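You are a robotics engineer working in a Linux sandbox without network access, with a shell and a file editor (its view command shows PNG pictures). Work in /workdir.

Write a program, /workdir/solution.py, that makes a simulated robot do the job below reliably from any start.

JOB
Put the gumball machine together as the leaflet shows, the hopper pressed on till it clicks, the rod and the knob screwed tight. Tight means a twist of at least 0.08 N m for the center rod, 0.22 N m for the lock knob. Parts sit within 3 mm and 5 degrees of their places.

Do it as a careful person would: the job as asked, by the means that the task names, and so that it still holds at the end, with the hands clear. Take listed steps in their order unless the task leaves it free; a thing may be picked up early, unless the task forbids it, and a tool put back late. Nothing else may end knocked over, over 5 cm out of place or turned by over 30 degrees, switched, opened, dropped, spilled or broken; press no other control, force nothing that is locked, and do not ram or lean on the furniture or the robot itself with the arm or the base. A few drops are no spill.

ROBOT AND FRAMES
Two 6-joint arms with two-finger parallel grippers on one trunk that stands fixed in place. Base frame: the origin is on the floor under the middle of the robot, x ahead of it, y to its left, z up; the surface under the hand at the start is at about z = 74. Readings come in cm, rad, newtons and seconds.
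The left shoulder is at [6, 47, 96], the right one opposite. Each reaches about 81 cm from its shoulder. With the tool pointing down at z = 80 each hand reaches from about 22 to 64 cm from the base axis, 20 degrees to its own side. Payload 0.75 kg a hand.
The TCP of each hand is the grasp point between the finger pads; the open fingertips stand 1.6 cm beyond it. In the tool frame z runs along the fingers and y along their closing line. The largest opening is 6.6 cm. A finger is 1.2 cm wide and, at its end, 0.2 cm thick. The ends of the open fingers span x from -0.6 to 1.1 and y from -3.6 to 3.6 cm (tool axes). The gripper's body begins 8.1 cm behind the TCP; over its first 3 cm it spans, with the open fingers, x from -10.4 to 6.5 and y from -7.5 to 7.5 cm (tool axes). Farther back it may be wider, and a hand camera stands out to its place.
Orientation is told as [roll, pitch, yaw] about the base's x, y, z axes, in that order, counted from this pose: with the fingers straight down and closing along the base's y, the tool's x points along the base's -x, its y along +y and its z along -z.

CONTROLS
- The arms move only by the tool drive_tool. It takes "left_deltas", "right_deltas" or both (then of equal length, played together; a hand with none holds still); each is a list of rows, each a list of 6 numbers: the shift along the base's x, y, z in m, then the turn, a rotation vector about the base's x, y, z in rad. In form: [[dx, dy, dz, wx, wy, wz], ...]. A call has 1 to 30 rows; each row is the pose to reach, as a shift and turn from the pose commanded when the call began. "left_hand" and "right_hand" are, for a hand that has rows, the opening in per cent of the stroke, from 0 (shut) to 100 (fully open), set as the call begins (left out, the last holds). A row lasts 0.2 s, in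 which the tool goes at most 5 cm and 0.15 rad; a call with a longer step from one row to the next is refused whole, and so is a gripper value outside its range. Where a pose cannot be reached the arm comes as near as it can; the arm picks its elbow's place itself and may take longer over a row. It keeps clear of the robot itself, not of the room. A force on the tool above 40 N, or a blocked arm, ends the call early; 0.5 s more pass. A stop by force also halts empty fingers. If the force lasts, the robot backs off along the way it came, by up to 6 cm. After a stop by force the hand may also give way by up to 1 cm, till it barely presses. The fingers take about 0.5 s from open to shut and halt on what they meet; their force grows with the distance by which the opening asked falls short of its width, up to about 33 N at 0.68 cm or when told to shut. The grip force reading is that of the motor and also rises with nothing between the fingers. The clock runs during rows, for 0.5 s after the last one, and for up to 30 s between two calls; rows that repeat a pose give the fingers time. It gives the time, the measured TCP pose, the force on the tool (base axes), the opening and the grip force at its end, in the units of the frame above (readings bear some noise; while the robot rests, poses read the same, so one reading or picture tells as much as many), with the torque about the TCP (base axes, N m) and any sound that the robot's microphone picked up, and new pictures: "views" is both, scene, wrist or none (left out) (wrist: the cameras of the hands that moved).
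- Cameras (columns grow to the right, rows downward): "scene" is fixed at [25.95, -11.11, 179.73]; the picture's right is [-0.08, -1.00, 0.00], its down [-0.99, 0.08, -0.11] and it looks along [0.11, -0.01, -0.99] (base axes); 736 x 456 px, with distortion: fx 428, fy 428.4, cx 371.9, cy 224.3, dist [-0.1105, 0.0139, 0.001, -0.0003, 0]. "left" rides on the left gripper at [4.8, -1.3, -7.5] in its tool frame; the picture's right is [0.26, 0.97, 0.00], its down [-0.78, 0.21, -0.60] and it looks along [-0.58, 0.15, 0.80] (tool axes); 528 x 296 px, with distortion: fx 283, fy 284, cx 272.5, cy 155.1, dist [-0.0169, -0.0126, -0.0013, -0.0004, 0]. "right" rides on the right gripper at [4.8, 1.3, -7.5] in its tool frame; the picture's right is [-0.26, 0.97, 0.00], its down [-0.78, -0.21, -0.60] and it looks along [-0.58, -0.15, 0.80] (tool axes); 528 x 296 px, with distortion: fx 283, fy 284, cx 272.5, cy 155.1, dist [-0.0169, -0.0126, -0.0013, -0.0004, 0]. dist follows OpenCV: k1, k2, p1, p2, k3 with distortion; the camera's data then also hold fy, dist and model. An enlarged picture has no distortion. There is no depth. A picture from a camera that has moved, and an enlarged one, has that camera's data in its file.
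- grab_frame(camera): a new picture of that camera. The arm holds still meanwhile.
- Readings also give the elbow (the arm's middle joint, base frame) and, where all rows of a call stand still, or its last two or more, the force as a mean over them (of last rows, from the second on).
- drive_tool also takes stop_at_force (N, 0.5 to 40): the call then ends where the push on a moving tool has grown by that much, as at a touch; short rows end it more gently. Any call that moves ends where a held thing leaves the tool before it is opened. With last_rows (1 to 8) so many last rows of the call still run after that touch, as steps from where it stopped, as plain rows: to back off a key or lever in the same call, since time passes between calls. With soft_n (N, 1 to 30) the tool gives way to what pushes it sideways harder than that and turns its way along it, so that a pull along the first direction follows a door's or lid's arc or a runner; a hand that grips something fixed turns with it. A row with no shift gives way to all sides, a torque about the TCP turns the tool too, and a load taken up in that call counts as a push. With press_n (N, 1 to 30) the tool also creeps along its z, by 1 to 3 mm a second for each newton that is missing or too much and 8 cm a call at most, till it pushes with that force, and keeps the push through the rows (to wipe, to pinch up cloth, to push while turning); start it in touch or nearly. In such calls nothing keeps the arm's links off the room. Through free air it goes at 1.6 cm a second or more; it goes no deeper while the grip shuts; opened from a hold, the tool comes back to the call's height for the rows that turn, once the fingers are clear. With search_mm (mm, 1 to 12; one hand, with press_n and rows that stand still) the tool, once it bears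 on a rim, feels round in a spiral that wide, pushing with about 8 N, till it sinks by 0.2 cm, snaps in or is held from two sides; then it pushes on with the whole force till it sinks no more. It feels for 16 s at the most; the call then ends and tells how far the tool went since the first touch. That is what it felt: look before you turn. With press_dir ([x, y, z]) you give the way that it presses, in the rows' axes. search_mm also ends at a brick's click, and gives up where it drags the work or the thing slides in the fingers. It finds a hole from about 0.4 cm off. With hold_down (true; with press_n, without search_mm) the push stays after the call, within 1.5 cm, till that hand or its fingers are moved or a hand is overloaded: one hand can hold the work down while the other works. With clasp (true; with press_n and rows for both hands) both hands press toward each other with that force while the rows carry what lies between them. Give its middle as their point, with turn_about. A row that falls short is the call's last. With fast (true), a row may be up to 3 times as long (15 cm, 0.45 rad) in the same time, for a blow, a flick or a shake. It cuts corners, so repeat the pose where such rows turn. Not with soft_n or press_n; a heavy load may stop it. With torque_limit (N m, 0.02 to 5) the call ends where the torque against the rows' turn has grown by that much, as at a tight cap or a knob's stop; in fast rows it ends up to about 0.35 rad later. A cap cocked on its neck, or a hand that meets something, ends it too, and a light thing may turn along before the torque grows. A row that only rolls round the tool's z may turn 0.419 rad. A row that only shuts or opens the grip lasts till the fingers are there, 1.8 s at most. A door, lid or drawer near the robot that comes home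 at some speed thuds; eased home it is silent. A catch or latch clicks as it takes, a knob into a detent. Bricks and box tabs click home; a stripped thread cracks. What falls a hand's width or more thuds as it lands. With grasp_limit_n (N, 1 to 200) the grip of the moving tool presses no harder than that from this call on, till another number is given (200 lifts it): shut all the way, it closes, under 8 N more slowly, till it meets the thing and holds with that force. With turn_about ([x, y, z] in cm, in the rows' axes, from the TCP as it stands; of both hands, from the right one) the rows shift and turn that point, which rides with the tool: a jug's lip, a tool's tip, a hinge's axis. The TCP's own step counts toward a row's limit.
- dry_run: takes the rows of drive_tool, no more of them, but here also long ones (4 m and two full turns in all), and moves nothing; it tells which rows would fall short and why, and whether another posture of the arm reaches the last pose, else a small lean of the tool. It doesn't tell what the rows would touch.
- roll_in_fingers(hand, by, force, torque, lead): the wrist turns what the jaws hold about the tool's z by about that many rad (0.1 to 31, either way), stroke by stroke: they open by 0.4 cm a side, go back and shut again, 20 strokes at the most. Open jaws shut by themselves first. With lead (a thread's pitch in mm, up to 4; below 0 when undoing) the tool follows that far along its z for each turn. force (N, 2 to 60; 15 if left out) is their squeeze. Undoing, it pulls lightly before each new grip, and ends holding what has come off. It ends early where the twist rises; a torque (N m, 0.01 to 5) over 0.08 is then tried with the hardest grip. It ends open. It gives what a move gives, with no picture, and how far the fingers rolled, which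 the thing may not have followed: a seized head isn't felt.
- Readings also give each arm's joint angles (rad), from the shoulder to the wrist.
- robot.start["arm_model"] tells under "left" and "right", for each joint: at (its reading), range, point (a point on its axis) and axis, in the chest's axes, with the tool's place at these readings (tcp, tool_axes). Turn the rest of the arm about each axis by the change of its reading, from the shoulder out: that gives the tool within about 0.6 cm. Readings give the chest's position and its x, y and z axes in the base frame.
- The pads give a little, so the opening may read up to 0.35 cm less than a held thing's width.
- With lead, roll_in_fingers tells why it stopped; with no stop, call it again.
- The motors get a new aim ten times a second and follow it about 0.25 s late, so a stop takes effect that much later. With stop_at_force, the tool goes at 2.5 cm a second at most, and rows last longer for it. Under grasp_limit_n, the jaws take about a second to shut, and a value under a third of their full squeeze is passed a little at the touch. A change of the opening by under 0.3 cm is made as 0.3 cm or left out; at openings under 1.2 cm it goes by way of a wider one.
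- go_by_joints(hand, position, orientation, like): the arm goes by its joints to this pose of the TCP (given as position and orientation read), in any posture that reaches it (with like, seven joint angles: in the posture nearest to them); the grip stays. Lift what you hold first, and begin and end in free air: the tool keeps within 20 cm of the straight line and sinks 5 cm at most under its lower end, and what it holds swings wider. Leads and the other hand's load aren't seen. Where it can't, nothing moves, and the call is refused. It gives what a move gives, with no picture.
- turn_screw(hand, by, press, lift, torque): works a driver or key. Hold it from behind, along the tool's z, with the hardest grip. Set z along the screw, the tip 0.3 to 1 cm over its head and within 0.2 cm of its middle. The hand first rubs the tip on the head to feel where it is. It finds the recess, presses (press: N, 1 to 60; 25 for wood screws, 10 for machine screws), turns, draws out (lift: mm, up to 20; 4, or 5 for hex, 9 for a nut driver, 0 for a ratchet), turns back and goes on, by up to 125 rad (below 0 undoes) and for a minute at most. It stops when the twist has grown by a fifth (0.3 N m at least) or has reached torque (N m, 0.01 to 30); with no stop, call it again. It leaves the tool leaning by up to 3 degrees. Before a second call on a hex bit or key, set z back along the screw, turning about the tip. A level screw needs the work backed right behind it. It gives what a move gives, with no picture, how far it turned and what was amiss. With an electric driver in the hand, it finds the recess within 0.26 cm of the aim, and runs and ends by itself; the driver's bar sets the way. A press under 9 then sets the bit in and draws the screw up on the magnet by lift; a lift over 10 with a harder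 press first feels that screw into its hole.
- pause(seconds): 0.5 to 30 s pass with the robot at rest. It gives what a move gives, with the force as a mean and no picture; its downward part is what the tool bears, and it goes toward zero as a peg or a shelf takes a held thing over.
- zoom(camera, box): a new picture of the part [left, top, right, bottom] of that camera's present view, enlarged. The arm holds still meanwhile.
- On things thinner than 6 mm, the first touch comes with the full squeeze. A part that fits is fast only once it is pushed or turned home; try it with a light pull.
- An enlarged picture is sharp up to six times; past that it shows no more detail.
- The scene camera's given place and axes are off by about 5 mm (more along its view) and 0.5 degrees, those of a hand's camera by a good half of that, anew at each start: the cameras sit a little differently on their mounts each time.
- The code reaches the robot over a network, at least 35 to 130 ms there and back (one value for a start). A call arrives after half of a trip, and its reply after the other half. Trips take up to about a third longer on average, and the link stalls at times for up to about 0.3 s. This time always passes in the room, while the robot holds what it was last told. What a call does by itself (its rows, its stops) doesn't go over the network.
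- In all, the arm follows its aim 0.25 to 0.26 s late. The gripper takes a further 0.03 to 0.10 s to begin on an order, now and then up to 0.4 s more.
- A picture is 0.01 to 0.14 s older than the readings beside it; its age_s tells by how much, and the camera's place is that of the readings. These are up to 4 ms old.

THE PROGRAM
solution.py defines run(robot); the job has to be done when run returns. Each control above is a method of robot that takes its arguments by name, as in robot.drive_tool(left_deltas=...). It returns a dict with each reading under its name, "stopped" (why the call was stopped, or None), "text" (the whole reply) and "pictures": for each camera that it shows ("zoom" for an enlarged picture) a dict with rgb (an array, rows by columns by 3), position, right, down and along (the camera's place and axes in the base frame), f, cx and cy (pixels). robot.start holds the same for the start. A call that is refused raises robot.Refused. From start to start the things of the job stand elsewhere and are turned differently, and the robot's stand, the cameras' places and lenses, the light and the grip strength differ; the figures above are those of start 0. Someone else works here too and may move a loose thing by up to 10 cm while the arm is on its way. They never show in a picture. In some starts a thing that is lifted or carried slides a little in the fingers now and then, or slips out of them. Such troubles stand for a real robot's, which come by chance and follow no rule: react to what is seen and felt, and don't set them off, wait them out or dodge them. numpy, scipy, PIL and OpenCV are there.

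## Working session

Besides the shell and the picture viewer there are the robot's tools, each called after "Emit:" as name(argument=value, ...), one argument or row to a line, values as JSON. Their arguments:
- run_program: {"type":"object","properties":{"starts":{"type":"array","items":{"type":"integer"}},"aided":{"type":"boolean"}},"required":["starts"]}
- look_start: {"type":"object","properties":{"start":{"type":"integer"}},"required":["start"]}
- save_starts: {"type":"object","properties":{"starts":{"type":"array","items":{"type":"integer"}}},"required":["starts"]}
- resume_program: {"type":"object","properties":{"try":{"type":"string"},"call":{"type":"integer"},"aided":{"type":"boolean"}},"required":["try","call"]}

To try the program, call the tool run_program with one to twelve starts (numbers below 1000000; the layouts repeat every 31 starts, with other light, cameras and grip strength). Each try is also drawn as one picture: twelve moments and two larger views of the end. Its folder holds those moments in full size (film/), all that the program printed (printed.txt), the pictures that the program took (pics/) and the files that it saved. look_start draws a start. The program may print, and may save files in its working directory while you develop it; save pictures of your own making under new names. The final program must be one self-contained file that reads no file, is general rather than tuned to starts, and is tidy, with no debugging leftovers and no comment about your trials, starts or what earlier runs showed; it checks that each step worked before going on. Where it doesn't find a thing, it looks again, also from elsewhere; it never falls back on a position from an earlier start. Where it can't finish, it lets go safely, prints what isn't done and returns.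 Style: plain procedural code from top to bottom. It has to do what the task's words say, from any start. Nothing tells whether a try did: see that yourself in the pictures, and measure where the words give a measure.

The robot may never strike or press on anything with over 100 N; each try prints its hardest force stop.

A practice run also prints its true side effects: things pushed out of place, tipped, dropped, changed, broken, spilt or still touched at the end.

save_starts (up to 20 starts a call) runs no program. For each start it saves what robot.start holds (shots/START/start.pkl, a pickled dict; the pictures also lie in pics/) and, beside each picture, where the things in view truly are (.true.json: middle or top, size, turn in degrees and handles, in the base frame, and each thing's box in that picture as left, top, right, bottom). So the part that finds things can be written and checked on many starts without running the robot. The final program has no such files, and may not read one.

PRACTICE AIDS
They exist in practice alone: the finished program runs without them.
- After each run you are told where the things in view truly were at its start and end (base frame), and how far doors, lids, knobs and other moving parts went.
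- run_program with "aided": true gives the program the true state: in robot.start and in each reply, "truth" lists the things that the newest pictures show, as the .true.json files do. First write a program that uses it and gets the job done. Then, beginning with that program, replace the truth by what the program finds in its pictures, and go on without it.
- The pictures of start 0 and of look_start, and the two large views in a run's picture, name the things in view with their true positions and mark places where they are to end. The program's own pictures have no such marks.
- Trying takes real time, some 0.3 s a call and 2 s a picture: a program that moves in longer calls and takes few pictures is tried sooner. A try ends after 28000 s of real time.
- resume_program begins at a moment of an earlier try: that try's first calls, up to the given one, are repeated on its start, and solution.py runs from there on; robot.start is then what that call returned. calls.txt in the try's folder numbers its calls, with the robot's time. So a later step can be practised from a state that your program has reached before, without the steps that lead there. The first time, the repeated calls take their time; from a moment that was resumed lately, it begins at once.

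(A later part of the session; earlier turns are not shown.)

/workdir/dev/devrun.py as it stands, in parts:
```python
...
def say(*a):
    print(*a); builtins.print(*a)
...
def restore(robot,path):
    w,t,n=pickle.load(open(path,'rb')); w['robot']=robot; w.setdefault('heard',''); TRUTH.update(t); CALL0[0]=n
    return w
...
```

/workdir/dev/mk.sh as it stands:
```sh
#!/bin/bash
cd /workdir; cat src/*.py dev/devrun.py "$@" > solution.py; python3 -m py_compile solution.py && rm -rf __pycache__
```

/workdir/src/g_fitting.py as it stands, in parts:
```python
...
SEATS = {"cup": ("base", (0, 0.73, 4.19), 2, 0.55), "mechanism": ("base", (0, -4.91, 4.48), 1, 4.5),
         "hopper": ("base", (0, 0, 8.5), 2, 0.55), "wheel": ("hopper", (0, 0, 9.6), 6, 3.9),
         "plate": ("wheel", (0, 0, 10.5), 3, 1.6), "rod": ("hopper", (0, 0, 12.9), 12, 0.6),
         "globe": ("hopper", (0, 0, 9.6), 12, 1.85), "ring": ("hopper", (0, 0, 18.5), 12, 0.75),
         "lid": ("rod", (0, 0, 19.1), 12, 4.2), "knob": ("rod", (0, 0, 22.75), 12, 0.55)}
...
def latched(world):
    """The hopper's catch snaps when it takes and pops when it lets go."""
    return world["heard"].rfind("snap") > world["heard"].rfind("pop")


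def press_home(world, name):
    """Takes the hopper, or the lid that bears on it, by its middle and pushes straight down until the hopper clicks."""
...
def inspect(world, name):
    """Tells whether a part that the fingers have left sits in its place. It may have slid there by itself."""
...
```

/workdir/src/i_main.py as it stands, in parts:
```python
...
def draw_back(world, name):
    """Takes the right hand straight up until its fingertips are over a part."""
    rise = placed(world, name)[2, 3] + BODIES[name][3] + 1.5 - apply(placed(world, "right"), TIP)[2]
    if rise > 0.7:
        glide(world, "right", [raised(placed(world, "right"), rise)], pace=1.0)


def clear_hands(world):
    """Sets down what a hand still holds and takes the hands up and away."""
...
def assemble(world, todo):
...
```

```bash
cd /workdir; cat src/f_handling.py src/f_planning.py
```

```text
# ---------------------------------------------------------------- picking up and putting down

# For each part: the height of the fingertips, the width between them, and for a part that is taken by its wall
# the wall's distance from the middle.
GRIPS = {"base": (6.2, 0.58, 4.91), "cup": (2.3, 4.8, 0), "mechanism": (3.3, 2.27, 0), "hopper": (1.8, 0.96, 0),
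         "wheel": (1.2, 2.14, 0), "plate": (0.6, 3.4, 0), "rod": (4.6, 1.39, 0), "globe": (8.95, 0.3, 3.77),
         "ring": (0.35, 1.08, 3.86), "lid": (2.0, 3.17, 0), "knob": (0.35, 2.72, 0)}
LENGTHS = {"cup": 5.0, "mechanism": 5.5}
GRIP_STEPS = {"base": 4, "cup": 4, "mechanism": 4, "rod": 6}
TIP = np.array([0.3, 0, 1.5])


def grips(name):
    """The poses, in a part's frame, in which a tool can hold it, each with its lean."""
    height, _, wall = GRIPS[name]
    count = GRIP_STEPS.get(name, 24)
    tip = TIP * [0.5 if name in ("rod", "knob") else 1, 1, 1]
    for lean in (0, 0.17, 0.33, 0.48, 0.62, 0.75, 0.82, 0.89):
        for yaw in np.arange(count) * 2 * np.pi / count:
            for side in ((0, 2.35, -2.35) if name == "cup" else (wall, -wall) if wall else (0,)):
                spot = turn([0, 0, yaw]) @ [0.8 * lean, side, height + 0.4 * lean]
                rot = turn([0, 0, yaw]) @ turn([0, -lean, 0]) @ DOWN
                if name == "mechanism":
                    spot[1] = 0.96 if lengthwise(rot) else 0.39
                if name != "base" or spot[1] > -1:
                    yield pose(spot - rot @ tip, rot), lean


def lengthwise(grip):
    return abs(grip[0, 1]) > 0.7


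def grip_width(name, grip):
    if name == "cup" and abs(inverse(grip)[1, 3]) > 1:
        return 0.21
    return LENGTHS[name] if name in LENGTHS and lengthwise(grip) else GRIPS[name][1]


def open_width(name, grip):
    return min(grip_width(name, grip) + (3.2 if name == "rod" else 2.1), FULL_OPENING)


def look_at(world, hand, name, extra=1.0):
    return observe(world, snap(world, hand, outline(world, name, extra)), name)


def square_up_cup(world, hand):
    """The cup is only a little longer than wide. Tells from near by which way it lies, and whether that is as thought."""
    view, thought = snap(world, hand, outline(world, "cup", 0.5)), world["local"]["cup"]
    merits = []
    for local in (thought, thought @ pose(yaw=np.pi / 2)):
        set_frame(world, "cup", world["parent"]["cup"], local, [0.2, 0.2, 0.03, 0.003, 0.003, 0.03])
        fit = measure(world, view, "cup")
        merits.append(fit["merit"] if fit else 0)
    print("   cup merits", merits)  # DBG
    if merits[0] + 0.02 > merits[1]:
        world["local"]["cup"] = thought
    return merits[0] + 0.02 > merits[1]


def grasp(world, name, hand, grip):
    """Looks at a part on the way down to it, and shuts the fingers on it with this grip."""
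    width, above = grip_width(name, grip), BODIES[name][3] - GRIPS[name][0] + 1.5
    park(world, HANDS[hand == "left"])
    travel(world, hand, view_pose(world, hand, name, yaw_of(placed(world, name) @ grip @ pose(rot=DOWN))),
           width=FULL_OPENING, grasp_limit_n=200)
    loosen(world, name, [0.3, 0.3, 0, 0, 0, 0.03])
    if not (look_at(world, hand, name, 3.0) and look_at(world, hand, name)):
        raise Trouble(f"the {name} isn't where it was")
    if name == "cup" and not square_up_cup(world, hand):
        raise Trouble("the cup lies the other way round")
    travel(world, hand, raised(placed(world, name) @ grip, above))
    if not look_at(world, hand, name):
        raise Trouble(f"the {name} isn't where it was")
    set_fingers(world, hand, open_width(name, grip), 2)
    settle(world, hand, raised(placed(world, name) @ grip, above), TIP, 0.25, 2)
    glide(world, hand, [raised(placed(world, name) @ grip, 0.3)], pace=1.0)
    look_at(world, hand, name)
    settle(world, hand, placed(world, name) @ grip, TIP, 0.08, 4, 0.7)
    print("   pick miss", (difference(placed(world, hand), placed(world, name) @ grip) * [10, 10, 10, 57, 57, 57]).round(1))  # DBG
    set_fingers(world, hand, 0, 6, grasp_limit_n=200)
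    print("   width", name, opening(world, hand))  # DBG
    if not max(width - 0.45, 0.5 * width) < opening(world, hand) < width + 0.35:
        raise Trouble(f"the fingers didn't get the {name}")


def pick(world, name, hand, grip):
    """Takes a part with this grip, lifts it a little and looks how it sits in the fingers."""
    grasp(world, name, hand, grip)
    if name in loose(world):
        world["taken from"] = placed(world, name)
    take_along(world, hand, name, grip)
    goal = raised(placed(world, hand), 4)
    glide(world, hand, [goal], pace=1.5)
    if placed(world, hand)[2, 3] < goal[2, 3] - 1.3:
        glide(world, hand, [goal])
    if not observe_held(world, hand, snap(world, hand, outline(world, name, 1.5))):
        raise Trouble(f"the {name} doesn't show in the fingers")


def observe_held(world, hand, view):
    """Learns from a hand's own picture how it holds its part. That has slid if it fits clearly better somewhere else."""
    name, doubt = world["held"][hand], world["doubt"].copy()
    near = measure(world, view, name)
    loosen_grip(world, hand, 4)
    far = measure(world, view, name)
    if not (near and far and far["count"] > max(60, 0.8 * near["count"])
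            and far["merit"] > near["merit"] * (near["surprise"] < 40) + (0.1 if name == "globe" else 0.07)):
        world["doubt"] = doubt
    else: print("   SLID", name, view["camera"], round(near["merit"], 2), round(far["merit"], 2), (far["step"] * [10, 10, 10, 57, 57, 57]).round(1))  # DBG
    return observe(world, view, name)


def take_along(world, hand, name, grip):
    """Hangs a part on the hand whose fingers have just shut on it and drawn it to their middle."""
    local = inverse(placed(world, hand)) @ placed(world, name)
    local[1, 3] -= apply(local @ grip, TIP)[1]
    set_frame(world, name, hand, local, np.zeros(6))
    world["held"][hand], world["width"] = name, opening(world, hand)
    loosen_grip(world, hand, 1.5)


def loosen_grip(world, hand, scale):
    """Allows for the held part having slid or swung between the fingers."""
    name = world["held"][hand]
    local, carry = world["local"][name], np.eye(6)
    carry[:3, 3:] = np.cross(np.eye(3), local[:3, 3] - TIP).T
    spread = scale * np.array([0.13, 0.06, 0.13, 0.06 if GRIPS[name][2] else 0.025, 0.05, 0.04])
    spread[3:] *= 0.25 if name == "knob" else 1
    change = np.kron(np.eye(2), local[:3, :3].T) @ carry * spread
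    world["doubt"][SLOT[name], SLOT[name]] += change @ change.T


def let_go(world, hand, parent, spread):
    name = world["held"].pop(hand)
    hang(world, name, parent)
    loosen(world, name, spread)
    set_fingers(world, hand, opening(world, hand) + 1.1, 4)


def tool_for(world, hand, place):
    """The tool's pose that has the held part at this place."""
    return place @ inverse(world["local"][world["held"][hand]])


def put_down(world, hand, place):
    name = world["held"][hand]
    travel(world, hand, tool_for(world, hand, raised(place, 3)), grasp_limit_n=200)
    loosen_grip(world, hand, 0.5)
    observe_held(world, hand, snap(world, hand, outline(world, name, 1.5)))
    settle(world, hand, tool_for(world, hand, raised(place, 0.3)), TIP, 0.3, 2)
    glide(world, hand, [tool_for(world, hand, raised(place, -0.25))], pace=0.3, free=False)
    let_go(world, hand, "table", np.zeros(6))
    place = world["local"][name]
    set_frame(world, name, "table", pose(place[:3, 3] * [1, 1, 0], yaw=yaw_of(place)), [0.3, 0.3, 0, 0, 0, 0.06])
    glide(world, hand, [raised(placed(world, hand), BODIES[name][3] - GRIPS[name][0] + 2.5)], pace=1.5)


# ---------------------------------------------------------------- making room and bringing things within reach

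WORK_REACH = 51.5
MARGIN = 0.6
HAND_OVER = np.array([30.0, 0.0, TABLE_Z])
SPOTS = GRID[::5, ::5].reshape(-1, 3)
NO_LANE = np.zeros((0, 3))


def footprint(name, place, extra=0.0):
    """Points all over the ground that a part covers at this place."""
    x, y, radius, _ = PLINTH if name == "base" else BODIES[name]
    angles = (np.arange(24) + 0.5) * np.pi / 12
    ways = np.column_stack([np.cos(angles), np.sin(angles), np.zeros(24)])
    rim = np.clip(ways * 1.6, -1, 1) * [x, y, 0] + ways * (radius + extra)
    return apply(place, np.vstack([rim, 0.65 * rim[::2], 0.3 * rim[::4]]))


def inside_area(world, points):
    cells = np.clip(np.round((points - GRID[0, 0])[..., :2] / CELL).astype(int), 0, np.array(GRID.shape[:2]) - 1)
    return world["area"][cells[..., 0], cells[..., 1]]


def from_shoulder(points, hand="right"):
    return np.linalg.norm(points[..., :2] - SHOULDER[hand][:2], axis=-1)


def room_for(name, hand, grip, place):
    """The points that an arm takes up when it grips a part at this place."""
    return arm_points(hand, place @ grip, hand_points(open_width(name, grip)))


def hindrance(world, things, points, margin=0.0):
    """What it costs to have these points clear: for the things that must be moved first, and for coming near others."""
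    gaps = np.array([clearance(world, [], points)] + [gap_to(thing, points) for thing in things]) - margin
    tolls = np.array([np.inf] + [thing[2] for thing in things])
    return tolls[gaps < 0.6].sum() + 0.5 * (3 - gaps[gaps >= 0.6].min(initial=3))


def grip_cost(world, things, name, hand, grip, place, margin=0.0):
    tool = place @ grip
    if not in_reach(hand, tool, SPAN - margin) or apply(tool, HAND_POINTS)[:, 2].min() < TABLE_Z + 1.6:
        return np.inf
    return (hindrance(world, things, room_for(name, hand, grip, place), margin) + 3 * tilt_of(grip @ pose(rot=DOWN))
            + 0.2 * abs(joints_for(hand, tool)[5]) + 0.15 * max(length(wrist_of(hand, tool)) - 56, 0))


def grip_choices(world, things, name, place, margin=0.0):
    """The ways to take a part at this place, best first, as (cost, hand, tool pose in the part's frame)."""
    choices = [(grip_cost(world, things, name, hand, grip, place, margin), hand, grip) for grip, _ in grips(name) for hand in HANDS]
    return sorted([choice for choice in choices if choice[0] < np.inf], key=lambda choice: choice[0])


def around(world, name, fixed=()):
    """What the hand has to keep clear of when it goes for a part."""
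    return obstacles(world, machine(world) if name in machine(world) else [name], fixed)


def grown_machine(world, name):
    """The room that the machine takes up by the time a part is due, at the site that is meant for it."""
    site = pose(world["shift"]) @ placed(world, "base")
    bodies = [BODIES["base"]] + [(5.2, 5.2, 0, 13.5)] * (name not in LOWER_PARTS) + [(0, 0, 6.0, ROD_TOP)] * (name in UPPER_PARTS)
    return [(site, body, np.inf) for body in bodies]


def plan_fitting(world, name, choices):
    """The cost of the best of these grips with which the right hand can fit a part, that grip, and the part's seat."""
    _, spot, count, _ = SEATS[name]
    site, best = grown_machine(world, name)[0][0], (np.inf, None, None)
    top = ROD_TOP + 1 if name in UPPER_PARTS else spot[2] + 5
    for cost, hand, grip in choices:
        upright, across = grip[2, 2] < -0.999, name not in LENGTHS or grip_width(name, grip) in (LENGTHS["cup"], GRIPS["mechanism"][1])
        if hand == "right" and across and (upright or name not in ("cup", "mechanism", "globe")) and cost < best[0]:
            for yaw in np.arange(count) * 2 * np.pi / count:
                tool = raised(site @ pose(spot, yaw=yaw) @ grip, top - spot[2])
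                total = (cost + 0.4 * abs(wrap(yaw_of(tool @ pose(rot=DOWN)) - 0.4)) + 0.1 * max(length(wrist_of(hand, tool)) - 57, 0))
                if total < best[0] and in_reach(hand, tool, SPAN + 1.5):
                    best = (total, grip, pose(spot, yaw=yaw))
    return best


def effort(world, name, place, passes):
    """Roughly what it will cost to fit a part from this place, given the cost of having each hand pass it on."""
    choices = grip_choices(world, obstacles(world, machine(world) + [name]) + grown_machine(world, name), name, place, MARGIN)
    return min([plan_fitting(world, name, choices)[0]] + [cost + passes[hand] for cost, hand, _ in choices])


def plan_place(world, name, choices, lane, fixed):
    """The cost, hand, grip and place for setting a part down off the lane, where it is handy for fitting."""
    things, size = obstacles(world, [name], fixed) + grown_machine(world, "cup"), BODIES[name][1] + BODIES[name][2]
    low = lane[lane[:, 2] < TABLE_Z + BODIES[name][3] + 1]
    spots = SPOTS[inside_area(world, SPOTS) > min(size, 4.5) - 0.7]
    spots = spots[np.linalg.norm(spots[:, None, :2] - low[:, :2], axis=2).min(1, initial=99) > 1.2 * size + 1.2]
    later = 3 * ramp(from_shoulder(spots), 55, 62) + 6 * ramp(from_shoulder(spots), 66, 74) * (not len(lane)) + 1.5 * ramp(np.linalg.norm(spots - things[-1][0][:3, 3], axis=1), 19, 11)
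    if name not in LOWER_PARTS:
        later += ramp(np.linalg.norm(spots - HAND_OVER, axis=1), 14, 6)
    guesses = later + sum(np.where(sideways_gap(thing, spots) < size + 1.2, thing[2], 0) for thing in things)
    plans, kinds = [], []
    for cost, hand, grip in choices:
        kinds.append((hand, round(grip[2, 2], 2), grip_width(name, grip)))
        if kinds.count(kinds[-1]) == 1:
            ahead = pose(yaw=-yaw_of(grip @ pose(rot=DOWN))) @ grip
            able = [in_reach(hand, pose([SHOULDER[hand][0] + far, SHOULDER[hand][1], TABLE_Z]) @ ahead) for far in range(130)]
            reach = np.array(able)[from_shoulder(spots, hand).astype(int)]
            for k in [k for k in np.argsort(guesses) if reach[k] and guesses[k] < np.inf][:120:3]:
                for swing in (0, 0.5, -0.5):
                    place = pose(spots[k], yaw=heading(hand, spots[k]) + swing - yaw_of(grip @ pose(rot=DOWN)))
                    there = grip_cost(world, things, name, hand, grip, place) + hindrance(world, things, footprint(name, place, 0.6))
                    plans.append((cost + there + later[k], hand, grip, place))
    best, judged = (np.inf, None, None, None), []
    passes = {"left": 6, "right": 4} if len(lane) or fixed else {"left": 40, "right": 30 if "right" in [kind[0] for kind in kinds] else 4}
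    for plan in sorted(plans, key=lambda plan: plan[0]):
        if plan[0] < best[0] and len(judged) < 25 and all(length((plan[3] - other)[:3, 3]) > 2 for other in judged):
            judged.append(plan[3])
            best = min(best, (plan[0] + effort(world, name, plan[3], passes), *plan[1:]), key=lambda plan: plan[0])
    return best


def make_room(world, points, lane, fixed):
    """Moves one loose part out of the room that these points take up. Tells whether any was in the way."""
    for name in loose(world):
        if name not in fixed and gap_to((placed(world, name), BODIES[name]), points) < 0.6:
            relay(world, name, np.vstack([points, lane]), fixed)
            return True
    return False


def relay(world, name, lane=NO_LANE, fixed=()):
    """Moves a part to a handier place off the lane, after those that are in the way of that, or notes that it is stuck."""
    for _ in range(6):
        choices = grip_choices(world, around(world, name, fixed), name, placed(world, name))
        cost, hand, grip, place = plan_place(world, name, choices, lane, fixed)
        if cost == np.inf:
            break
        print("   relay", name, round(cost, 1), hand, place[:2, 3], round(np.degrees(tilt_of(grip @ pose(rot=DOWN)))))  # DBG
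        room = [room_for(name, hand, grip, end) for end in (placed(world, name), place)] + [footprint(name, place, 0.6)]
        if not make_room(world, np.vstack(room), lane, (*fixed, name)):
            pick(world, name, hand, grip)
            put_down(world, hand, place)
            review(world)
            world["stuck"].clear()
            return
    print("   stuck", name)  # DBG
    world["stuck"].add(name)


def fetch(world, name):
    """Gets a part into the right hand, with a grip that suits its seat."""
    for _ in range(6):
        choices = grip_choices(world, around(world, name), name, placed(world, name))
        cost, grip, world["seats"][name] = plan_fitting(world, name, choices)
        if grip is None or cost > choices[0][0] + 7 and name not in world["stuck"]:
            relay(world, name)
        elif not make_room(world, room_for(name, "right", grip, placed(world, name)), NO_LANE, (name,)):
            print("   fetch", name, round(cost, 1), round(np.degrees(tilt_of(grip @ pose(rot=DOWN)))))  # DBG
            pick(world, name, "right", grip)
            return
    raise Trouble(f"the {name} can't be brought within reach")


def plan_site(world):
    """The shift of the base after which the right hand can work upright over it and all parts can be reached."""
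    base = placed(world, "base")
    sites = SPOTS[from_shoulder(SPOTS) < WORK_REACH - 0.7]
    shifts = sites[inside_area(world, sites[:, None] + 0.8 * footprint("base", base * ([1, 1, 1, 0]))).min(1) > 0] - base[:3, 3]
    if from_shoulder(base[:3, 3]) < WORK_REACH:
        shifts = np.vstack([np.zeros(3), shifts[np.linalg.norm(shifts, axis=1) > 2]])
    sites, lengths = base[:3, 3] + shifts, np.linalg.norm(shifts, axis=1)
    costs = (2 * (lengths > 0) + 0.1 * lengths + 0.2 * np.abs(from_shoulder(sites) - 48)
             + 8 * ramp(np.linalg.norm(sites - HAND_OVER, axis=1), 17, 8))
    for name in loose(world) + ["stand"]:
        place = placed(world, name)
        way = footprint(name, place) - np.linspace(0.1, 1, 10)[:, None, None, None] * shifts[:, None]
        gaps = gap_to((base, PLINTH), way).min(0)
        toll = 100 if name in ("stand", "rod", *world["stuck"]) else TOLLS[name]
        costs += np.where((gaps < 1.2) & (lengths > 0), toll, 0) + 0.5 * ramp(gaps, 4, 1)
        if name != "stand":
            choices = [choice for margin in (MARGIN, 0) for choice in
                       grip_choices(world, obstacles(world, ["base", name]), name, place, margin)][:40]
            body = (5.2, 5.2, 0, 9.0 if name in LOWER_PARTS else 13.5)
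            now = grip_choices(world, around(world, name), name, place)
            least = np.full(len(shifts), now[0][0] + 8 if now and name != "rod" else 50.0)
            for cost, hand, grip in choices:
                gaps = gap_to((base, body), room_for(name, hand, grip, place) - shifts[:, None])
                tight = 5 * (not in_reach(hand, place @ grip, SPAN - MARGIN)) + 5 * ramp(gaps, 2, 1)
                least = np.where(gaps > 1, np.minimum(least, cost + tight + 4 * (hand == "left")), least)
            costs += least
    return shifts[costs.argmin()]


def plan_slide(world, shift):
    """The hand and the grip that can slide the base farthest along this shift, and the places on the way."""
    base, things, best = placed(world, "base"), around(world, "base"), (np.inf,)
    for _, hand, grip in grip_choices(world, things, "base", base):
        way = [pose(share * shift) @ base for share in np.linspace(0, 1, 11)]
        costs = np.maximum.accumulate([grip_cost(world, things, "base", hand, grip, place) for place in way])
        for tenths in range(1, 11):
            best = min(best, (costs[tenths] - 0.7 * tenths, hand, grip, way[:tenths + 1]), key=lambda plan: plan[0])
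    if best[0] == np.inf:
        raise Trouble("no hand can slide the base")
    return best[1:]


def slide_base(world, hand, grip, shift):
    grasp(world, "base", hand, grip)
    start = placed(world, hand)
    goal = pose(shift) @ start
    glide(world, hand, [goal], pace=1.0, free=False)
    glide(world, hand, [pose(difference(goal, placed(world, hand))[:3] * [1, 1, 0]) @ goal], pace=0.7, free=False)
    glide(world, hand, [placed(world, hand)], free=False)
    set_fingers(world, hand, open_width("base", grip))
    world["local"]["base"] = pose(difference(placed(world, hand), start)[:3] * [1, 1, 0]) @ world["local"]["base"]
    glide(world, hand, [raised(placed(world, hand), 6)], pace=1.5)
    find(world, ["base"])


def bring_base(world):
    """Slides the base, which is too heavy to lift, to the site for the work."""
    for _ in range(12):
        world["shift"] = shift = plan_site(world)
        if not shift.any():
            return
        lane = np.vstack([footprint("base", pose(share * shift) @ placed(world, "base"), 0.6) for share in np.linspace(0.1, 1, 10)])
        if not (make_room(world, lane, NO_LANE, ("rod",)) or keep_in_reach(world, (5.2, 5.2, 0, 9.0), lane)):
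            hand, grip, way = plan_slide(world, shift)
            if not make_room(world, np.vstack([room_for("base", hand, grip, place) for place in way]), lane, ()):
                print("   slide", hand, shift, len(way), round(np.degrees(tilt_of(grip @ pose(rot=DOWN)))))  # DBG
                slide_base(world, hand, grip, (way[-1] - way[0])[:3, 3])
    raise Trouble("the base can't be brought within reach")


def keep_in_reach(world, body, lane=NO_LANE):
    """Moves one part that the machine would put out of reach if it had this size. Tells whether there was any."""
    for name in loose(world):
        things = obstacles(world, machine(world) + [name]) + [(grown_machine(world, name)[0][0], body, np.inf)]
        if (name not in LOWER_PARTS or body[3] <= 9) and name not in ("rod", *world["stuck"]):
            if not grip_choices(world, things, name, placed(world, name), MARGIN):
                relay(world, name, lane)
                return True
    return False


def prepare(world, name):
    """Sees to it that the machine, grown by this part, will leave the later ones within reach."""
    if name == "cup":
        bring_base(world)
    for _ in range(6 * (name in ("hopper", "rod"))):
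        if not keep_in_reach(world, (5.2, 5.2, 0, 13.5) if name == "hopper" else (0, 0, 6.0, ROD_TOP)):
            break
```

```bash
cd /workdir; cat src/g_fitting.py src/h_screwing.py src/i_main.py; cat dev/devrun.py dev/xlib4.py dev/xfull.py
```

```text
# ---------------------------------------------------------------- fitting the parts

# For each part, in the leaflet's order: what it goes on, its place in the base's frame, in how many turns it fits
# there, and how far it slides in. For a screwed part the place is where it stands on the start of its thread.
SEATS = {"cup": ("base", (0, 0.73, 4.19), 2, 0.55), "mechanism": ("base", (0, -4.91, 4.48), 1, 4.5),
         "hopper": ("base", (0, 0, 8.5), 2, 0.55), "wheel": ("hopper", (0, 0, 9.6), 6, 3.9),
         "plate": ("wheel", (0, 0, 10.5), 3, 1.6), "rod": ("hopper", (0, 0, 12.9), 12, 0.6),
         "globe": ("hopper", (0, 0, 9.6), 12, 1.85), "ring": ("hopper", (0, 0, 18.5), 12, 0.75),
         "lid": ("rod", (0, 0, 19.1), 12, 4.2), "knob": ("rod", (0, 0, 22.75), 12, 0.55)}
ROD_TOP = 23.3
LOWER_PARTS = ("cup", "mechanism", "hopper")
UPPER_PARTS = ("globe", "ring", "lid", "knob")
# These go over a stud. They are held lightly for that, so that they can right themselves on it.
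THREADED_ON = ("wheel", "rod", "lid", "knob")
FROM_SIDE, FROM_FRONT = -1.6, -0.5


def seat_pose(world, name):
    """Where a part belongs. One that slides over another is centred on that one."""
    place, host = placed(world, "base") @ world["seats"][name], placed(world, SEATS[name][0])
    if SEATS[name][0] != "base":
        place[:3, 3] = apply(host, UP * (inverse(host) @ place)[2, 3])
    return place


def off_seat(world, name):
    return difference(placed(world, name), seat_pose(world, name))


def watch_pose(world, target, best_yaw, best_lean=0.45, ray=(-0.62, 0.08, 0.78)):
    """A pose of the left hand, clear of the right one, whose camera sees this point from the side along the ray."""
    things, points = obstacles(world), hand_points(FULL_OPENING)
    other = arm_points("right", placed(world, "right"), carried_points(world, "right"))
    choices = [(1.5 * abs(wrap(yaw - best_yaw)) + distance / 12 + 1.5 * abs(lean - best_lean), yaw, lean, distance)
               for yaw in heading("left", target) + np.linspace(-1.35, 1.35, 19) for lean in np.arange(0.15, 0.8, 0.15)
               for distance in (30, 33, 36, 40, 45) if lean > best_lean - 0.31]
    for _, yaw, lean, distance in sorted(choices):
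        rot = turn([0, 0, yaw]) @ turn([0, -lean, 0]) @ DOWN
        tool = pose(target - rot @ (world["mount"]["left"][:3, 3] + distance * np.array(ray)), rot)
        spots = arm_points("left", tool, points)
        if (in_reach("left", tool, SPAN - 1) and tool[0, 3] > 19 and clearance(world, things, spots) > 3
                and np.linalg.norm(spots[:, None] - other, axis=2).min() > 8):
            return tool
    raise Trouble("the left hand has no place from which to watch")


def change_sides(world, target):
    """Takes the left hand round the right one, from its place beside the machine to that before it or back."""
    first = yaw_of(placed(world, "left") @ pose(rot=DOWN))
    for yaw in np.linspace(first, FROM_FRONT if world["watching"] == FROM_SIDE else FROM_SIDE, 4)[1:]:
        travel(world, "left", watch_pose(world, target, yaw))
    world["watching"] = yaw


def take_post(world, target):
    travel(world, "left", watch_pose(world, target, FROM_SIDE), width=FULL_OPENING)
    world["watching"] = FROM_SIDE


def watch(world, camera, name, points):
    """Measures a part and the machine in a picture enlarged on these points. Gives the names of those that were seen."""
    view, names = snap(world, camera, points), machine(world)[::-1]
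    if world["held"].get("right") != name:
        return [other for other in dict.fromkeys([name] + names) if observe(world, view, other)]
    if camera == "right":
        return [name] * observe_held(world, "right", view) + [other for other in names if observe(world, view, other)]
    return [other for other in names[::-1] + [name] if observe(world, view, other)]


def watch_seat(world, name):
    """Has both hands' cameras measure a part where it meets its seat. Tells whether either saw it."""
    radius = 0.75 * max(BODIES[name][:3]) + 1.8
    points = placed(world, name)[:3, 3] + np.mgrid[-radius:radius:2j, -radius:radius:2j, -3:3:2j].reshape(3, -1).T
    return name in watch(world, "right", name, points) + watch(world, "left", name, points)


def square_up_hopper(world):
    """The plug under the hopper is oblong. Holds the hopper up for the left hand's camera to see which way that lies."""
    grip = inverse(world["local"]["hopper"])
    place = pose([30, -10, 111], yaw=1.0 - yaw_of(grip @ pose(rot=DOWN)))
    travel(world, "right", place @ grip)
    travel(world, "left", watch_pose(world, place[:3, 3], FROM_SIDE, 0.95, (-0.83, 0.1, 0.55)), width=FULL_OPENING)
    loosen_grip(world, "right", 0.5)
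    observe_held(world, "right", snap(world, "right", outline(world, "hopper", 1.5)))
    view = snap(world, "left", outline(world, "hopper", 2.0))
    observe(world, view, "hopper")
    view["pose"], place = placed(world, "left eye"), placed(world, "hopper")
    fits = [fit_pose(view, HOPPER_PLUG, place @ pose(yaw=yaw), np.diag([3e-3] * 3 + [1e-5] * 3), [(MESHES["hopper"], place)])
            for yaw in (0, np.pi / 2)]
    print("   plug", [fit and round(fit["merit"], 2) for fit in fits], tr("hopper"), round(np.degrees(yaw_of(place))))  # DBG
    if not all(fits):
        raise Trouble("the hopper's plug doesn't show")
    if fits[1]["merit"] > fits[0]["merit"]:
        set_frame(world, "hopper", "right", world["local"]["hopper"] @ pose(yaw=np.pi / 2), np.zeros(6))
        loosen_grip(world, "right", 1.0)
    park(world, "left")
    world["seats"]["hopper"] = plan_fitting(world, "hopper", [(0, "right", inverse(world["local"]["hopper"]))])[2]
    if world["seats"]["hopper"] is None:
        raise Trouble("the hopper can't be turned to fit")


def nudge(world, shift, angle=0.0, wait=0, **options):
    """Shifts the right hand's aim and turns it about its own axis, leaving the lead on each joint as it is."""
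    first = world["aim"]["right"]
    last = joints_for("right", pose(shift) @ forward("right", first)[0]) + [0, 0, 0, 0, 0, angle]
    return drive(world, "right", [first] * wait + [last] * 3, **options)


def bring_over(world, name):
    """Carries the held part over the machine and has both hands' cameras measure it there."""
    entry = SEATS[name][3]
    top = max(placed(world, other)[2, 3] + BODIES[other][3] for other in machine(world))
    travel(world, "right", tool_for(world, "right", raised(seat_pose(world, name), max(entry + 2, top + 1.2 - seat_pose(world, name)[2, 3]))))
    take_post(world, seat_pose(world, name)[:3, 3] + UP * entry)
    loosen_grip(world, "right", 1.0)
    loosen(world, "base", [0.2, 0.2, 0, 0, 0, 0.02])
    points = np.vstack([outline(world, other, 0.7) for other in machine(world) + [name]])
    seen = watch(world, "right", name, points) + watch(world, "left", name, points)
    report(world, "over", name)  # DBG
    if not set(seen) & set(machine(world)):
        raise Trouble("the machine isn't where it was")


def line_up(world, name, offset):
    """Holds the part just over the mouth of its seat, as exactly as the cameras can tell."""
    goal = lambda gap: tool_for(world, "right", pose(offset + UP * (SEATS[name][3] + gap)) @ seat_pose(world, name))
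    glide(world, "right", [goal(1.0)], pace=1.5, grasp_limit_n=4 if name in THREADED_ON else 200)
    for attempt in range(7):
        settle(world, "right", goal(0.4), world["local"][name][:3, 3], 0.05 if attempt else 0.15)
        loosen_grip(world, "right", 0.15)
        watch_seat(world, name)
        report(world, "lined", name)  # DBG
        if attempt in (0, 3):
            change_sides(world, placed(world, name)[:3, 3])
            watch_seat(world, name)
            report(world, "other side", name)  # DBG
        miss = off_seat(world, name)
        if attempt and length(miss[:2] - offset[:2]) < 0.05 + 0.01 * attempt and length(miss[3:]) < 0.022 + 0.003 * attempt:
            return


def lower(world, name):
    """Lowers the part in short steps until it bears on something. Tells whether it has gone into its seat."""
    start, sent, lag, force, entry = world["read"]["right"][2, 3], 0.0, 0.0, 0.0, SEATS[name][3]
    height = lambda: off_seat(world, name)[2]
    guided = lambda: entry > 3 and height() < entry - 1.9
    while (height() > (0.3 if force > 3.5 else -0.2 if name in THREADED_ON else -0.5)
           and lag < (0.9 if guided() else 0.33 if name in THREADS else 0.55)):
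        step = 0.35 if height() > 0.9 else 0.17
        force = nudge(world, -step * UP)["right_mean force"][2]
        sent += step
        lag = sent - start + world["read"]["right"][2, 3]
        print("    low", round(sent, 2), round(lag, 2), (off_seat(world, name)[:3] * 10).round(1), world["reply"]["right_mean force"])  # DBG
    if force > 8:
        nudge(world, UP * max(lag - 0.15, 0))
    loosen_grip(world, "right", 0.5)
    watch_seat(world, name)
    report(world, "lowered", name)  # DBG
    return sits(world, name) or guided()


def sits(world, name):
    miss = off_seat(world, name)
    return (length(miss[:2]) < 0.3 and miss[2] < np.clip(0.3 * SEATS[name][3], 0.3, 0.45)
            and length(miss[3:5]) < max(0.07, 0.25 / MESHES[name]["radius"]))


def latched(world):
    """The hopper's catch snaps when it takes and pops when it lets go."""
    return world["heard"].rfind("snap") > world["heard"].rfind("pop")


def press_home(world, name):
    """Takes the hopper, or the lid that bears on it, by its middle and pushes straight down until the hopper clicks."""
    straddle(world, name)
    set_fingers(world, "right", 0, 5, grasp_limit_n=200)
    aside = off_seat(world, "hopper")[:3] * [1, 1, 0]
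    if length(aside) > 0.15:
        nudge(world, -aside)
    way, first = -UP - 0.16 * turn([0, 0, world["aim"]["right"][0]])[:, 0], world["aim"]["right"]
    for _ in range(10):
        if latched(world) or nudge(world, 0.5 * way)["stopped"]:
            break
        print("    press", world["reply"]["right_ft_force"], tr("hopper"))  # DBG
    drive(world, "right", [first] * 3)
    set_fingers(world, "right", GRIPS[name][1] + 1.3)
    if not latched(world):
        raise Trouble("the hopper doesn't click")
    pin(world, "hopper", SEATS["hopper"][1][2])


def insert(world, name):
    """Sets the held part into its seat, trying beside the first aim where it catches on the rim."""
    if name == "hopper":
        square_up_hopper(world)
    bring_over(world, name)
    for x, y in ((0, 0), (0, 0), (0.12, 0), (-0.12, 0), (0, 0.12), (0, -0.12)):
        line_up(world, name, np.array([x, y, 0]))
        if lower(world, name):
            let_go(world, "right", SEATS[name][0], [0.05, 0.05, 0.1, 0.015, 0.015, 0.015])
            return
    raise Trouble(f"the {name} doesn't go into its place")


def inspect(world, name):
    """Tells whether a part that the fingers have left sits in its place. It may have slid there by itself."""
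    view = snap(world, "left", np.vstack([outline(world, name, 1.0), apply(seat_pose(world, name), MESHES[name]["points"])]))
    left_at, stuck = world["local"][name], measure(world, view, name)
    world["local"][name] = inverse(placed(world, SEATS[name][0])) @ seat_pose(world, name)
    home = measure(world, view, name)
    if stuck and (not home or stuck["merit"] > home["merit"] + 0.02):
        world["local"][name] = left_at
    seen = watch_seat(world, name)
    report(world, "inspected", name)  # DBG
    return seen and sits(world, name)


def revisit(world, name):
    """Brings the empty hands back to a part that was left on the machine. Tells whether it sits in its place."""
    place = seat_pose(world, name)
    top = max(placed(world, other)[2, 3] + BODIES[other][3] for other in machine(world))
    travel(world, "right", pose([*place[:2, 3], top + 3.5], turn([0, 0, 0.4]) @ DOWN), width=FULL_OPENING)
    take_post(world, place[:3, 3])
    loosen(world, "base", [0.2, 0.2, 0, 0, 0, 0.03])
    loosen(world, name, [0.1, 0.1, 0.2, 0.02, 0.02, 0.05])
    if "hopper" in machine(world) and not latched(world):
        loosen(world, "hopper", [0.3, 0.3, 0.05, 0.01, 0.01, 0.03])
    for camera in HANDS:
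        watch(world, camera, "base", np.vstack([outline(world, other, 0.7) for other in machine(world)]))
    return inspect(world, name)


def pin(world, name, height):
    """Notes that a part is now fast at this height in the base."""
    host = placed(world, SEATS[name][0])
    local = inverse(host) @ placed(world, "base") @ pose(UP * height, yaw=yaw_of(inverse(placed(world, "base")) @ placed(world, name)))
    set_frame(world, name, SEATS[name][0], pose(local[:3, 3] * UP, yaw=yaw_of(local)), [0.03, 0.03, 0.05, 0.003, 0.003, 0.02])


# ---------------------------------------------------------------- screwing

# For each screwed part: the twist (N m) beyond which it counts as tight, and its height then.
THREADS = {"rod": (0.13, 12.3), "knob": (0.26, 22.2)}
PITCH = 0.1
STROKE = np.pi / 3
FREE_STROKES = 31


def roll(world, angle, wait=0, push=0.0, **options):
    """Turns the right hand about its own axis. It follows the thread down and gives way to what pushes it."""
    axes = turn([0, 0, world["aim"]["right"][0]])
    force = (world["reply"].get("right_mean force") or np.zeros(3)) @ axes - push * UP
    give = axes @ ((force - np.clip(force, -1, 1)) * [0.012, 0.06, 0.03])
    reply = nudge(world, give - UP * PITCH * angle / (2 * np.pi), angle, wait, **options)
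    if reply["stopped"] or "lid" in machine(world) and not latched(world):
        raise Trouble("the hand was stopped while it turned" if reply["stopped"] else "the hopper has come loose")
    return reply["right_moment"][2]


def roll_back(world, name, angle):
    nudge(world, np.zeros(3), -angle, 2, width=GRIPS[name][1] + 1.3, fast=True)


def straddle(world, name):
    """Sets the open fingers, upright, on both sides of a part that stands in its place, square to two flats."""
    flats, place = GRIP_STEPS.get(name, 12), placed(world, name)
    tools = [pose(place[:3, 3], yaw=yaw_of(place) + 2 * np.pi * k / flats) @ pose([0.1, 0, GRIPS[name][0] + TIP[2]], DOWN) for k in range(flats)]
    tool = min(tools, key=lambda tool: abs(joints_for("right", tool)[5] + STROKE / 2))
    set_fingers(world, "right", open_width(name, tool), 2)
    glide(world, "right", [raised(tool, 0.3)], pace=1.0)
    watch_seat(world, name)
    settle(world, "right", pose(placed(world, name)[:3, 3] - place[:3, 3]) @ tool, TIP * [0, 0, 1], 0.06, 8, 0.7)
    world["way"]["right"] = np.zeros(6)
    drive(world, "right", [joints_for("right", world["read"]["right"]) + world["bias"]["right"]] * 2)


def run_down(world, name):
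    """Runs a part down the free length of its thread with a light grip, noting the twist that reads as none."""
    twists = world["idle twists"]
    while len(twists) < FREE_STROKES and (len(twists) < 6 or np.mean(twists[-2:]) < np.median(twists) + 0.08):
        twists.append(roll(world, STROKE, 3, width=0, grasp_limit_n=14))
        print("   ", len(twists), twists[-1], world["reply"]["right_mean force"], opening(world, "right"), tr(name))  # DBG
        roll_back(world, name, STROKE)
    return np.median(twists)


def tighten(world, name, idle):
    """Turns on in small steps, and with the hardest grip once the twist rises, until it has clearly passed the mark."""
    seated, excess, turned = False, 0.0, 0.0
    while turned < 4 * np.pi:
        set_fingers(world, "right", 0, 5, grasp_limit_n=7 if seated else 14)
        if seated:
            roll(world, 0.0, grasp_limit_n=14, width=0)
        stroke, most = 0.0, STROKE / 2 if seated and name == "knob" else STROKE
        while stroke < most - 0.01:
            step = min(STROKE / 12 if seated else STROKE / 3, most - stroke)
            twist_now = roll(world, step, push=6.0 * seated, **({"grasp_limit_n": 200, "width": 0} if seated else {})) - idle
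            if twist_now > 0.03:
                twist_now = (twist_now + call(world, "pause", seconds=0.5)["right_moment"][2] - idle) / 2
            stroke, turned = stroke + step, turned + step * (3 if seated else 1)
            seated, excess = seated or twist_now > 0.05, excess + max(twist_now - THREADS[name][0], 0)
            print("   ", round(np.degrees(stroke)), round(twist_now, 3), world["reply"]["right_mean force"], opening(world, "right"), tr(name), tr("base"))  # DBG
            if excess > 0.2:
                roll_back(world, name, 0)
                return
        roll_back(world, name, stroke)
    raise Trouble(f"the {name} doesn't get tight")


def screw_down(world, name):
    fix_aim(world, "right")
    straddle(world, name)
    idle = run_down(world, name)
    mark(world, name + "_run")  # DBG
    tighten(world, name, idle)
    pin(world, name, THREADS[name][1])


# ---------------------------------------------------------------- the job

def install(world, name):
    """Does one step of the leaflet, or what is left of it."""
    if name in loose(world) or not revisit(world, name):
        prepare(world, name)
        fetch(world, name)
        world["idle twists"] = []
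        mark(world, name + "_held")  # DBG
        insert(world, name)
        mark(world, name + "_in")  # DBG
        if name not in ("hopper", *THREADS):
            draw_back(world, name)
        if not inspect(world, name):
            raise Trouble(f"the {name} doesn't sit in its place")
    if name in ("hopper", "lid", "knob") and not latched(world):
        press_home(world, "hopper" if name == "hopper" else "lid")
    if name in THREADS:
        screw_down(world, name)
    draw_back(world, name)
    if name == "knob" and not latched(world):
        raise Trouble("the hopper has come loose")


def draw_back(world, name):
    """Takes the right hand straight up until its fingertips are over a part."""
    rise = placed(world, name)[2, 3] + BODIES[name][3] + 1.5 - apply(placed(world, "right"), TIP)[2]
    if rise > 0.7:
        glide(world, "right", [raised(placed(world, "right"), rise)], pace=1.0)


def clear_hands(world):
    """Sets down what a hand still holds and takes the hands up and away."""
    for hand in HANDS:
        name = world["held"].get(hand)
        if name:
            glide(world, hand, [raised(placed(world, hand), 1 + SEATS[name][3])], pace=1.0)
            put_down(world, hand, world["taken from"])
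        elif opening(world, hand) < FULL_OPENING - 1:
            set_fingers(world, hand, opening(world, hand) + 0.8)
        park(world, hand)


def assemble(world, todo):
    mishaps = 0
    while todo:
        try:
            mark(world, todo[0])  # DBG
            clear_hands(world)
            review(world)
            install(world, todo[0])
            todo.pop(0)
            mishaps = 0
        except Trouble as trouble:
            mishaps += 1
            if mishaps > 4:
                raise
            print(f"{todo[0]}: {trouble}; trying again")


def run(robot):
    world, todo = new_world(robot), list(SEATS)
    try:
        survey(world)
        assemble(world, todo)
        print("The gumball machine is put together.")
    except (Trouble, robot.Refused) as trouble:
        print(f"Stopped: {trouble}. Not done: {', '.join(todo)}.")
    clear_hands(world)

# ---- dev harness
import pickle,traceback,time
LOG=[]; OBS=[]; TRUTH={}
import builtins
DBG=open('dbg.txt','w')
def print(*a,**k):
    builtins.print(*a,file=DBG,flush=True)
def say(*a):
    print(*a); builtins.print(*a)
np.set_printoptions(precision=2,suppress=True,linewidth=200)
class Proxy:
    def __init__(s,r): s.r=r; s.start=r.start; s.Refused=r.Refused; s.note(r.start)
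    def note(s,rep):
        t=rep.get('truth')
        if t:
            for x in (t if isinstance(t,list) else t['things']):
                n=x['name'].split()[-1]
                if n in MESHES and 'foot_top_z' in x: TRUTH[n]=x
    def __getattr__(s,n):
        def f(**kw):
            rep=getattr(s.r,n)(**kw); s.note(rep); LOG.append((n,kw,{k:v for k,v in rep.items() if k not in('pictures',)}))
            extra=[l for l in rep['text'].split('\n') if not l.startswith(('stops so far','left','right','chest','clock','truth','picture','zoom','1','2','3','4','5','6')) and l.strip() or 'out of reach' in l]
            if n not in('zoom','grab_frame') and (extra or rep['stopped']): print('   #%d %s: %s'%(len(LOG),n,' | '.join(extra)[:420]))
            return rep
        return f
_measure=measure
def measure(world,view,name):
    before=placed(world,name); f=_measure(world,view,name)
    OBS.append(dict(call=len(LOG),name=name,view=dict({k:v for k,v in view.items() if k not in('image','looks','rgb')},jpg=view.setdefault('_j',None) if view.get('_j') is not None else view.update(_j=cv2.imencode('.jpg',view['rgb'],[1,95])[1]) or view['_j']),before=before,fit=f,
        frames={n:placed(world,n) for n in world['local']},parent=dict(world['parent']),width={h:opening(world,h) for h in HANDS},doubt=None if f is None else f['rates']@world['doubt']@f['rates'].T))
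    if VERBOSE: print('   obs%d #%d %s %s'%(len(OBS)-1,len(LOG),view['camera'],name),'none' if f is None else 'n%d m%.2f s%.0f %s'%(f['count'],f['merit'],f['surprise'],(f['step']*[10,10,10,57,57,57]).round(1)))
    return f
VERBOSE=True
def from_truth(world):
    for n,x in TRUTH.items():
        set_frame(world,n,'table',pose([x['centre'][0],x['centre'][1],x['foot_top_z'][0]-74],yaw=np.radians(x['yaw']-90*(n=='rod'))),[.3,.3,0,0,0,.03])
    x=TRUTH['rod']; set_frame(world,'stand','table',pose([x['centre'][0],x['centre'][1],0]),[.3,.3,0,0,0,.03])
    world['back']=x['centre'][0]+11
def tell(world,*names):
    for n in names:
        x=TRUTH[n]; T=placed(world,n); c=apply(T,[0,0,BODIES[n][3]/2])
        print('   TRUE',n,x['centre'],x['yaw'],'tilt',x['tilt'],x['foot_top_z'],'| est',c.round(2),round(np.degrees(yaw_of(T)),1),'tilt',round(np.degrees(tilt_of(T)),1))
real_run=run
def run(robot):
    t0=time.process_time()
    try: main(Proxy(robot))
    except Exception: say(traceback.format_exc()[-700:])
    finally: pickle.dump(dict(log=LOG,obs=OBS),open('log.pkl','wb')); print('cpu',round(time.process_time()-t0),'calls',len(LOG))
def checkpoint(world,tag):
    w={k:v for k,v in world.items() if k not in('robot',)}
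    w['reply']={k:v for k,v in w['reply'].items() if k!='pictures'}; w['lens']={c:{k:v for k,v in l.items() if k!='rgb'} for c,l in w['lens'].items()}
    pickle.dump((w,TRUTH,CALL0[0]+len(LOG)),open('cp_%s.pkl'%tag,'wb')); print('CHECKPOINT',tag,CALL0[0]+len(LOG))
CALL0=[0]
def restore(robot,path):
    w,t,n=pickle.load(open(path,'rb')); w['robot']=robot; w.setdefault('heard',''); TRUTH.update(t); CALL0[0]=n
    return w
def rel(world,name,seat):
    return (difference(inverse(placed(world,'base'))@placed(world,name),seat)*[10,10,10,57,57,57]).round(1)
def true_rel(name):
    if name not in TRUTH or 'base' not in TRUTH: return ''
    b,x=TRUTH['base'],TRUTH[name]; d=turn([0,0,-np.radians(b['yaw'])])@(np.array(x['centre'])-b['centre'])
    return 'true rel %s foot %.1f yaw %.0f tilt %d base %s %s'%(d[:2].round(2),x['foot_top_z'][0]-74,wrap(x['yaw']-b['yaw'],360),x['tilt'],b['centre'][:2],b['yaw'])
def true_rel(name):
    if name not in TRUTH or 'base' not in TRUTH: return ''
    b,x=TRUTH['base'],TRUTH[name]; d=turn([0,0,-np.radians(b['yaw'])])@(np.array(x['centre'])-b['centre'])
    return 'true rel %s foot %.1f yaw %.0f tilt %d base %s %s'%(d[:2].round(2),x['foot_top_z'][0]-74,wrap(x['yaw']-b['yaw'],360),x['tilt'],b['centre'][:2],b['yaw'])
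def tr(n): x=TRUTH.get(n); return x and (x['centre'],x['yaw'])
def true_w(name):
    if name not in TRUTH or 'base' not in TRUTH: return ''
    x=TRUTH[name]; b=TRUTH['base']; d=np.array(x['centre'])-b['centre']
    return 'TRUE %s foot %.1f yaw %.0f tilt %d'%(d[:2].round(1),x['foot_top_z'][0]-74,x['yaw']-b['yaw'],x['tilt'])
def report(world,tag,name):
    print('  ',tag,name,(off_seat(world,name)*[10,10,10,57,57,57]).round(1),true_w(name),'w',opening(world,'right'))
MARKS={}
def mark(world,tag):
    MARKS[tag]=MARKS.get(tag,0)+1
    print('T',world['reply']['clock'],end=' '); checkpoint(world,tag+('' if MARKS[tag]==1 else str(MARKS[tag])))
def main(robot): real_run(robot)
```

```bash
cd /workdir; grep -n "CHECKPOINT\|trying again\|pop\|snap" runs/048_start30/dbg.txt | cut -c1-220 | tail -40; echo; grep -n "CHECKPOINT\|trying again\|pop\|snap" runs/048_start21/dbg.txt | cut -c1-220 | tail -24; cat dev/lg.sh
```

```text
187:CHECKPOINT cup_held 189
229:CHECKPOINT cup_in 219
238:CHECKPOINT mechanism 223
260:CHECKPOINT mechanism_held 249
323:CHECKPOINT mechanism_in 287
334:CHECKPOINT hopper 291
377:CHECKPOINT hopper_held 341
444:CHECKPOINT hopper_in 380
470:   #399 drive_tool: heard: snap
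473:CHECKPOINT wheel 402
514:CHECKPOINT wheel_held 453
609:CHECKPOINT wheel_in 503
624:CHECKPOINT plate 507
643:CHECKPOINT plate_held 529
727:CHECKPOINT plate_in 558
744:CHECKPOINT rod 562
762:CHECKPOINT rod_held 588
927:CHECKPOINT rod_in 639
991:CHECKPOINT rod_run 711
1010:CHECKPOINT globe 744
1028:CHECKPOINT globe_held 769
1133:CHECKPOINT globe_in 803
1154:CHECKPOINT ring 807
1171:CHECKPOINT ring_held 831
1283:CHECKPOINT ring_in 860
1306:CHECKPOINT lid 864
1322:CHECKPOINT lid_held 889
1430:   #928 drive_tool: heard: pop
1456:CHECKPOINT lid_in 932
1481:CHECKPOINT knob 936
1496:CHECKPOINT knob_held 959
1634:CHECKPOINT knob_in 995
1691:knob: the hopper doesn't click; trying again
1693:CHECKPOINT knob2 1019
1773:knob: the hopper doesn't click; trying again
1775:CHECKPOINT knob3 1058
1856:knob: the hopper doesn't click; trying again
1858:CHECKPOINT knob4 1100
1909:knob: the knob isn't where it was; trying again
1911:CHECKPOINT knob5 1120

746:CHECKPOINT rod_held 562
841:CHECKPOINT rod_in 591
905:CHECKPOINT rod_run 668
924:CHECKPOINT globe 706
942:CHECKPOINT globe_held 729
1067:CHECKPOINT globe_in 765
1088:CHECKPOINT ring 769
1105:CHECKPOINT ring_held 793
1217:CHECKPOINT ring_in 821
1240:CHECKPOINT lid 825
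1256:CHECKPOINT lid_held 848
1388:CHECKPOINT lid_in 887
1413:CHECKPOINT knob 891
1444:CHECKPOINT knob_held 938
1681:   #995 drive_tool: heard: pop
1683:CHECKPOINT knob_in 995
1741:knob: the hopper doesn't click; trying again
1743:CHECKPOINT knob2 1022
1824:knob: the hopper doesn't click; trying again
1826:CHECKPOINT knob3 1057
1907:knob: the hopper doesn't click; trying again
1909:CHECKPOINT knob4 1096
1990:knob: the hopper doesn't click; trying again
1992:CHECKPOINT knob5 1130
#!/bin/bash
# brief log of a run
grep -v "^   obs\|tried\|^    low\|^    press\|^CHECK\|pick miss" /workdir/runs/$1/dbg.txt | cut -c1-${2:-170}
```

```bash
cd /workdir; cat > dev/x18.py <<'EOF'
def main(robot):
    s=robot.start
    t=round(s['clock'])
    import glob
    cands={'/workdir/runs/048_start30/cp_lid_in.pkl':'lid','/workdir/runs/048_start30/cp_knob_in.pkl':'knob','/workdir/runs/048_start21/cp_knob_in.pkl':'knob'}
    for p,name in cands.items():
        w=pickle.load(open(p,'rb'))[0]
        if np.allclose(w['reply']['right_position'],s['right_position'],atol=.15) : break
    else: say('no cp'); return
    world=restore(robot,p)
    todo=list(SEATS)[list(SEATS).index(name):]
    try:
        if name=='lid': draw_back(world,'lid')
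        say('inspect',inspect(world,name))
        press_home(world,'lid')
        say('latched',latched(world))
        draw_back(world,'lid')
    except Trouble as e: say('T',e)
    try:
        assemble(world,todo if name=='knob' else todo[1:])
        say('done')
    except Trouble as e: say('T',e)
    clear_hands(world)
EOF
dev/mk.sh dev/xlib4.py dev/x18.py; grep -n "^93[0-3]\|^99[4-6]" runs/048_start30/calls.txt | cut -c1-160
```

```text
930:930 1535.6 s zoom
931:931 1536.1 s zoom
932:932 1538.1 s drive_tool
933:933 1539.8 s drive_tool
994:994 1631.5 s zoom
995:995 1633.2 s drive_tool
996:996 1633.3 s zoom
```

Emit:
resume_program(
  try="048_start30",
  call=932,
  aided=true,
)

```text
start 30: the program ran to its end; ended at 2029 s after 260 calls; force stops 0; side effects: none; picture: runs/049_start30/film.png
truly, at the start (base frame, cm): machine base middle [46.7, 2.0, 78.5], turned -6.0 degrees; coin cup middle [36.6, 24.1, 75.9], turned 77.0 degrees; coin mechanism middle [32.1, 5.6, 76.2], turned -60.0 degrees; candy wheel middle [44.1, 15.5, 75.2], turned 95.0 degrees; brush plate middle [63.0, -9.7, 74.8], turned 79.0 degrees; globe middle [61.5, -28.4, 78.8], turned 180.0 degrees; sealing ring middle [33.1, -9.8, 74.6], turned 89.0 degrees; machine lid middle [38.4, -23.2, 75.5], turned 70.0 degrees; hopper middle [57.2, 18.0, 76.5], turned 29.0 degrees; center rod middle [58.3, -17.5, 79.9], turned 90.0 degrees; lock knob middle [43.1, -13.4, 75.0], turned 35.0 degrees; green plug middle [46.8, -51.3, 74.6], turned -90.0 degrees
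truly, at the end (base frame, cm): machine base middle [44.1, -27.7, 78.5], turned -2.0 degrees; coin cup middle [44.2, -26.9, 80.1], turned 178.0 degrees; coin mechanism middle [43.9, -32.8, 80.7], turned -2.0 degrees; candy wheel middle [44.1, -27.7, 84.9], turned 54.0 degrees; brush plate middle [44.2, -28.0, 85.3], turned -4.0 degrees; globe middle [44.1, -27.7, 88.4], turned 117.0 degrees; sealing ring middle [44.1, -27.7, 93.1], turned 59.0 degrees; machine lid middle [44.0, -27.7, 94.6], turned 65.0 degrees; hopper middle [44.1, -27.7, 85.0], turned -2.0 degrees; center rod middle [44.1, -27.7, 91.8], turned 117.0 degrees; lock knob middle [44.1, -27.7, 97.2], turned -99.0 degrees; green lead middle [36.1, -56.5, 74.3]; green plug middle [46.8, -61.7, 74.6], turned -90.0 degrees; green plug middle [46.8, -51.3, 74.6], turned -90.0 degrees; blue plug middle [46.8, -68.3, 74.6], turned -90.0 degrees; green tray middle [51.6, 54.5, 75.4], turned -90.0 degrees
inspect True
latched True
done
```

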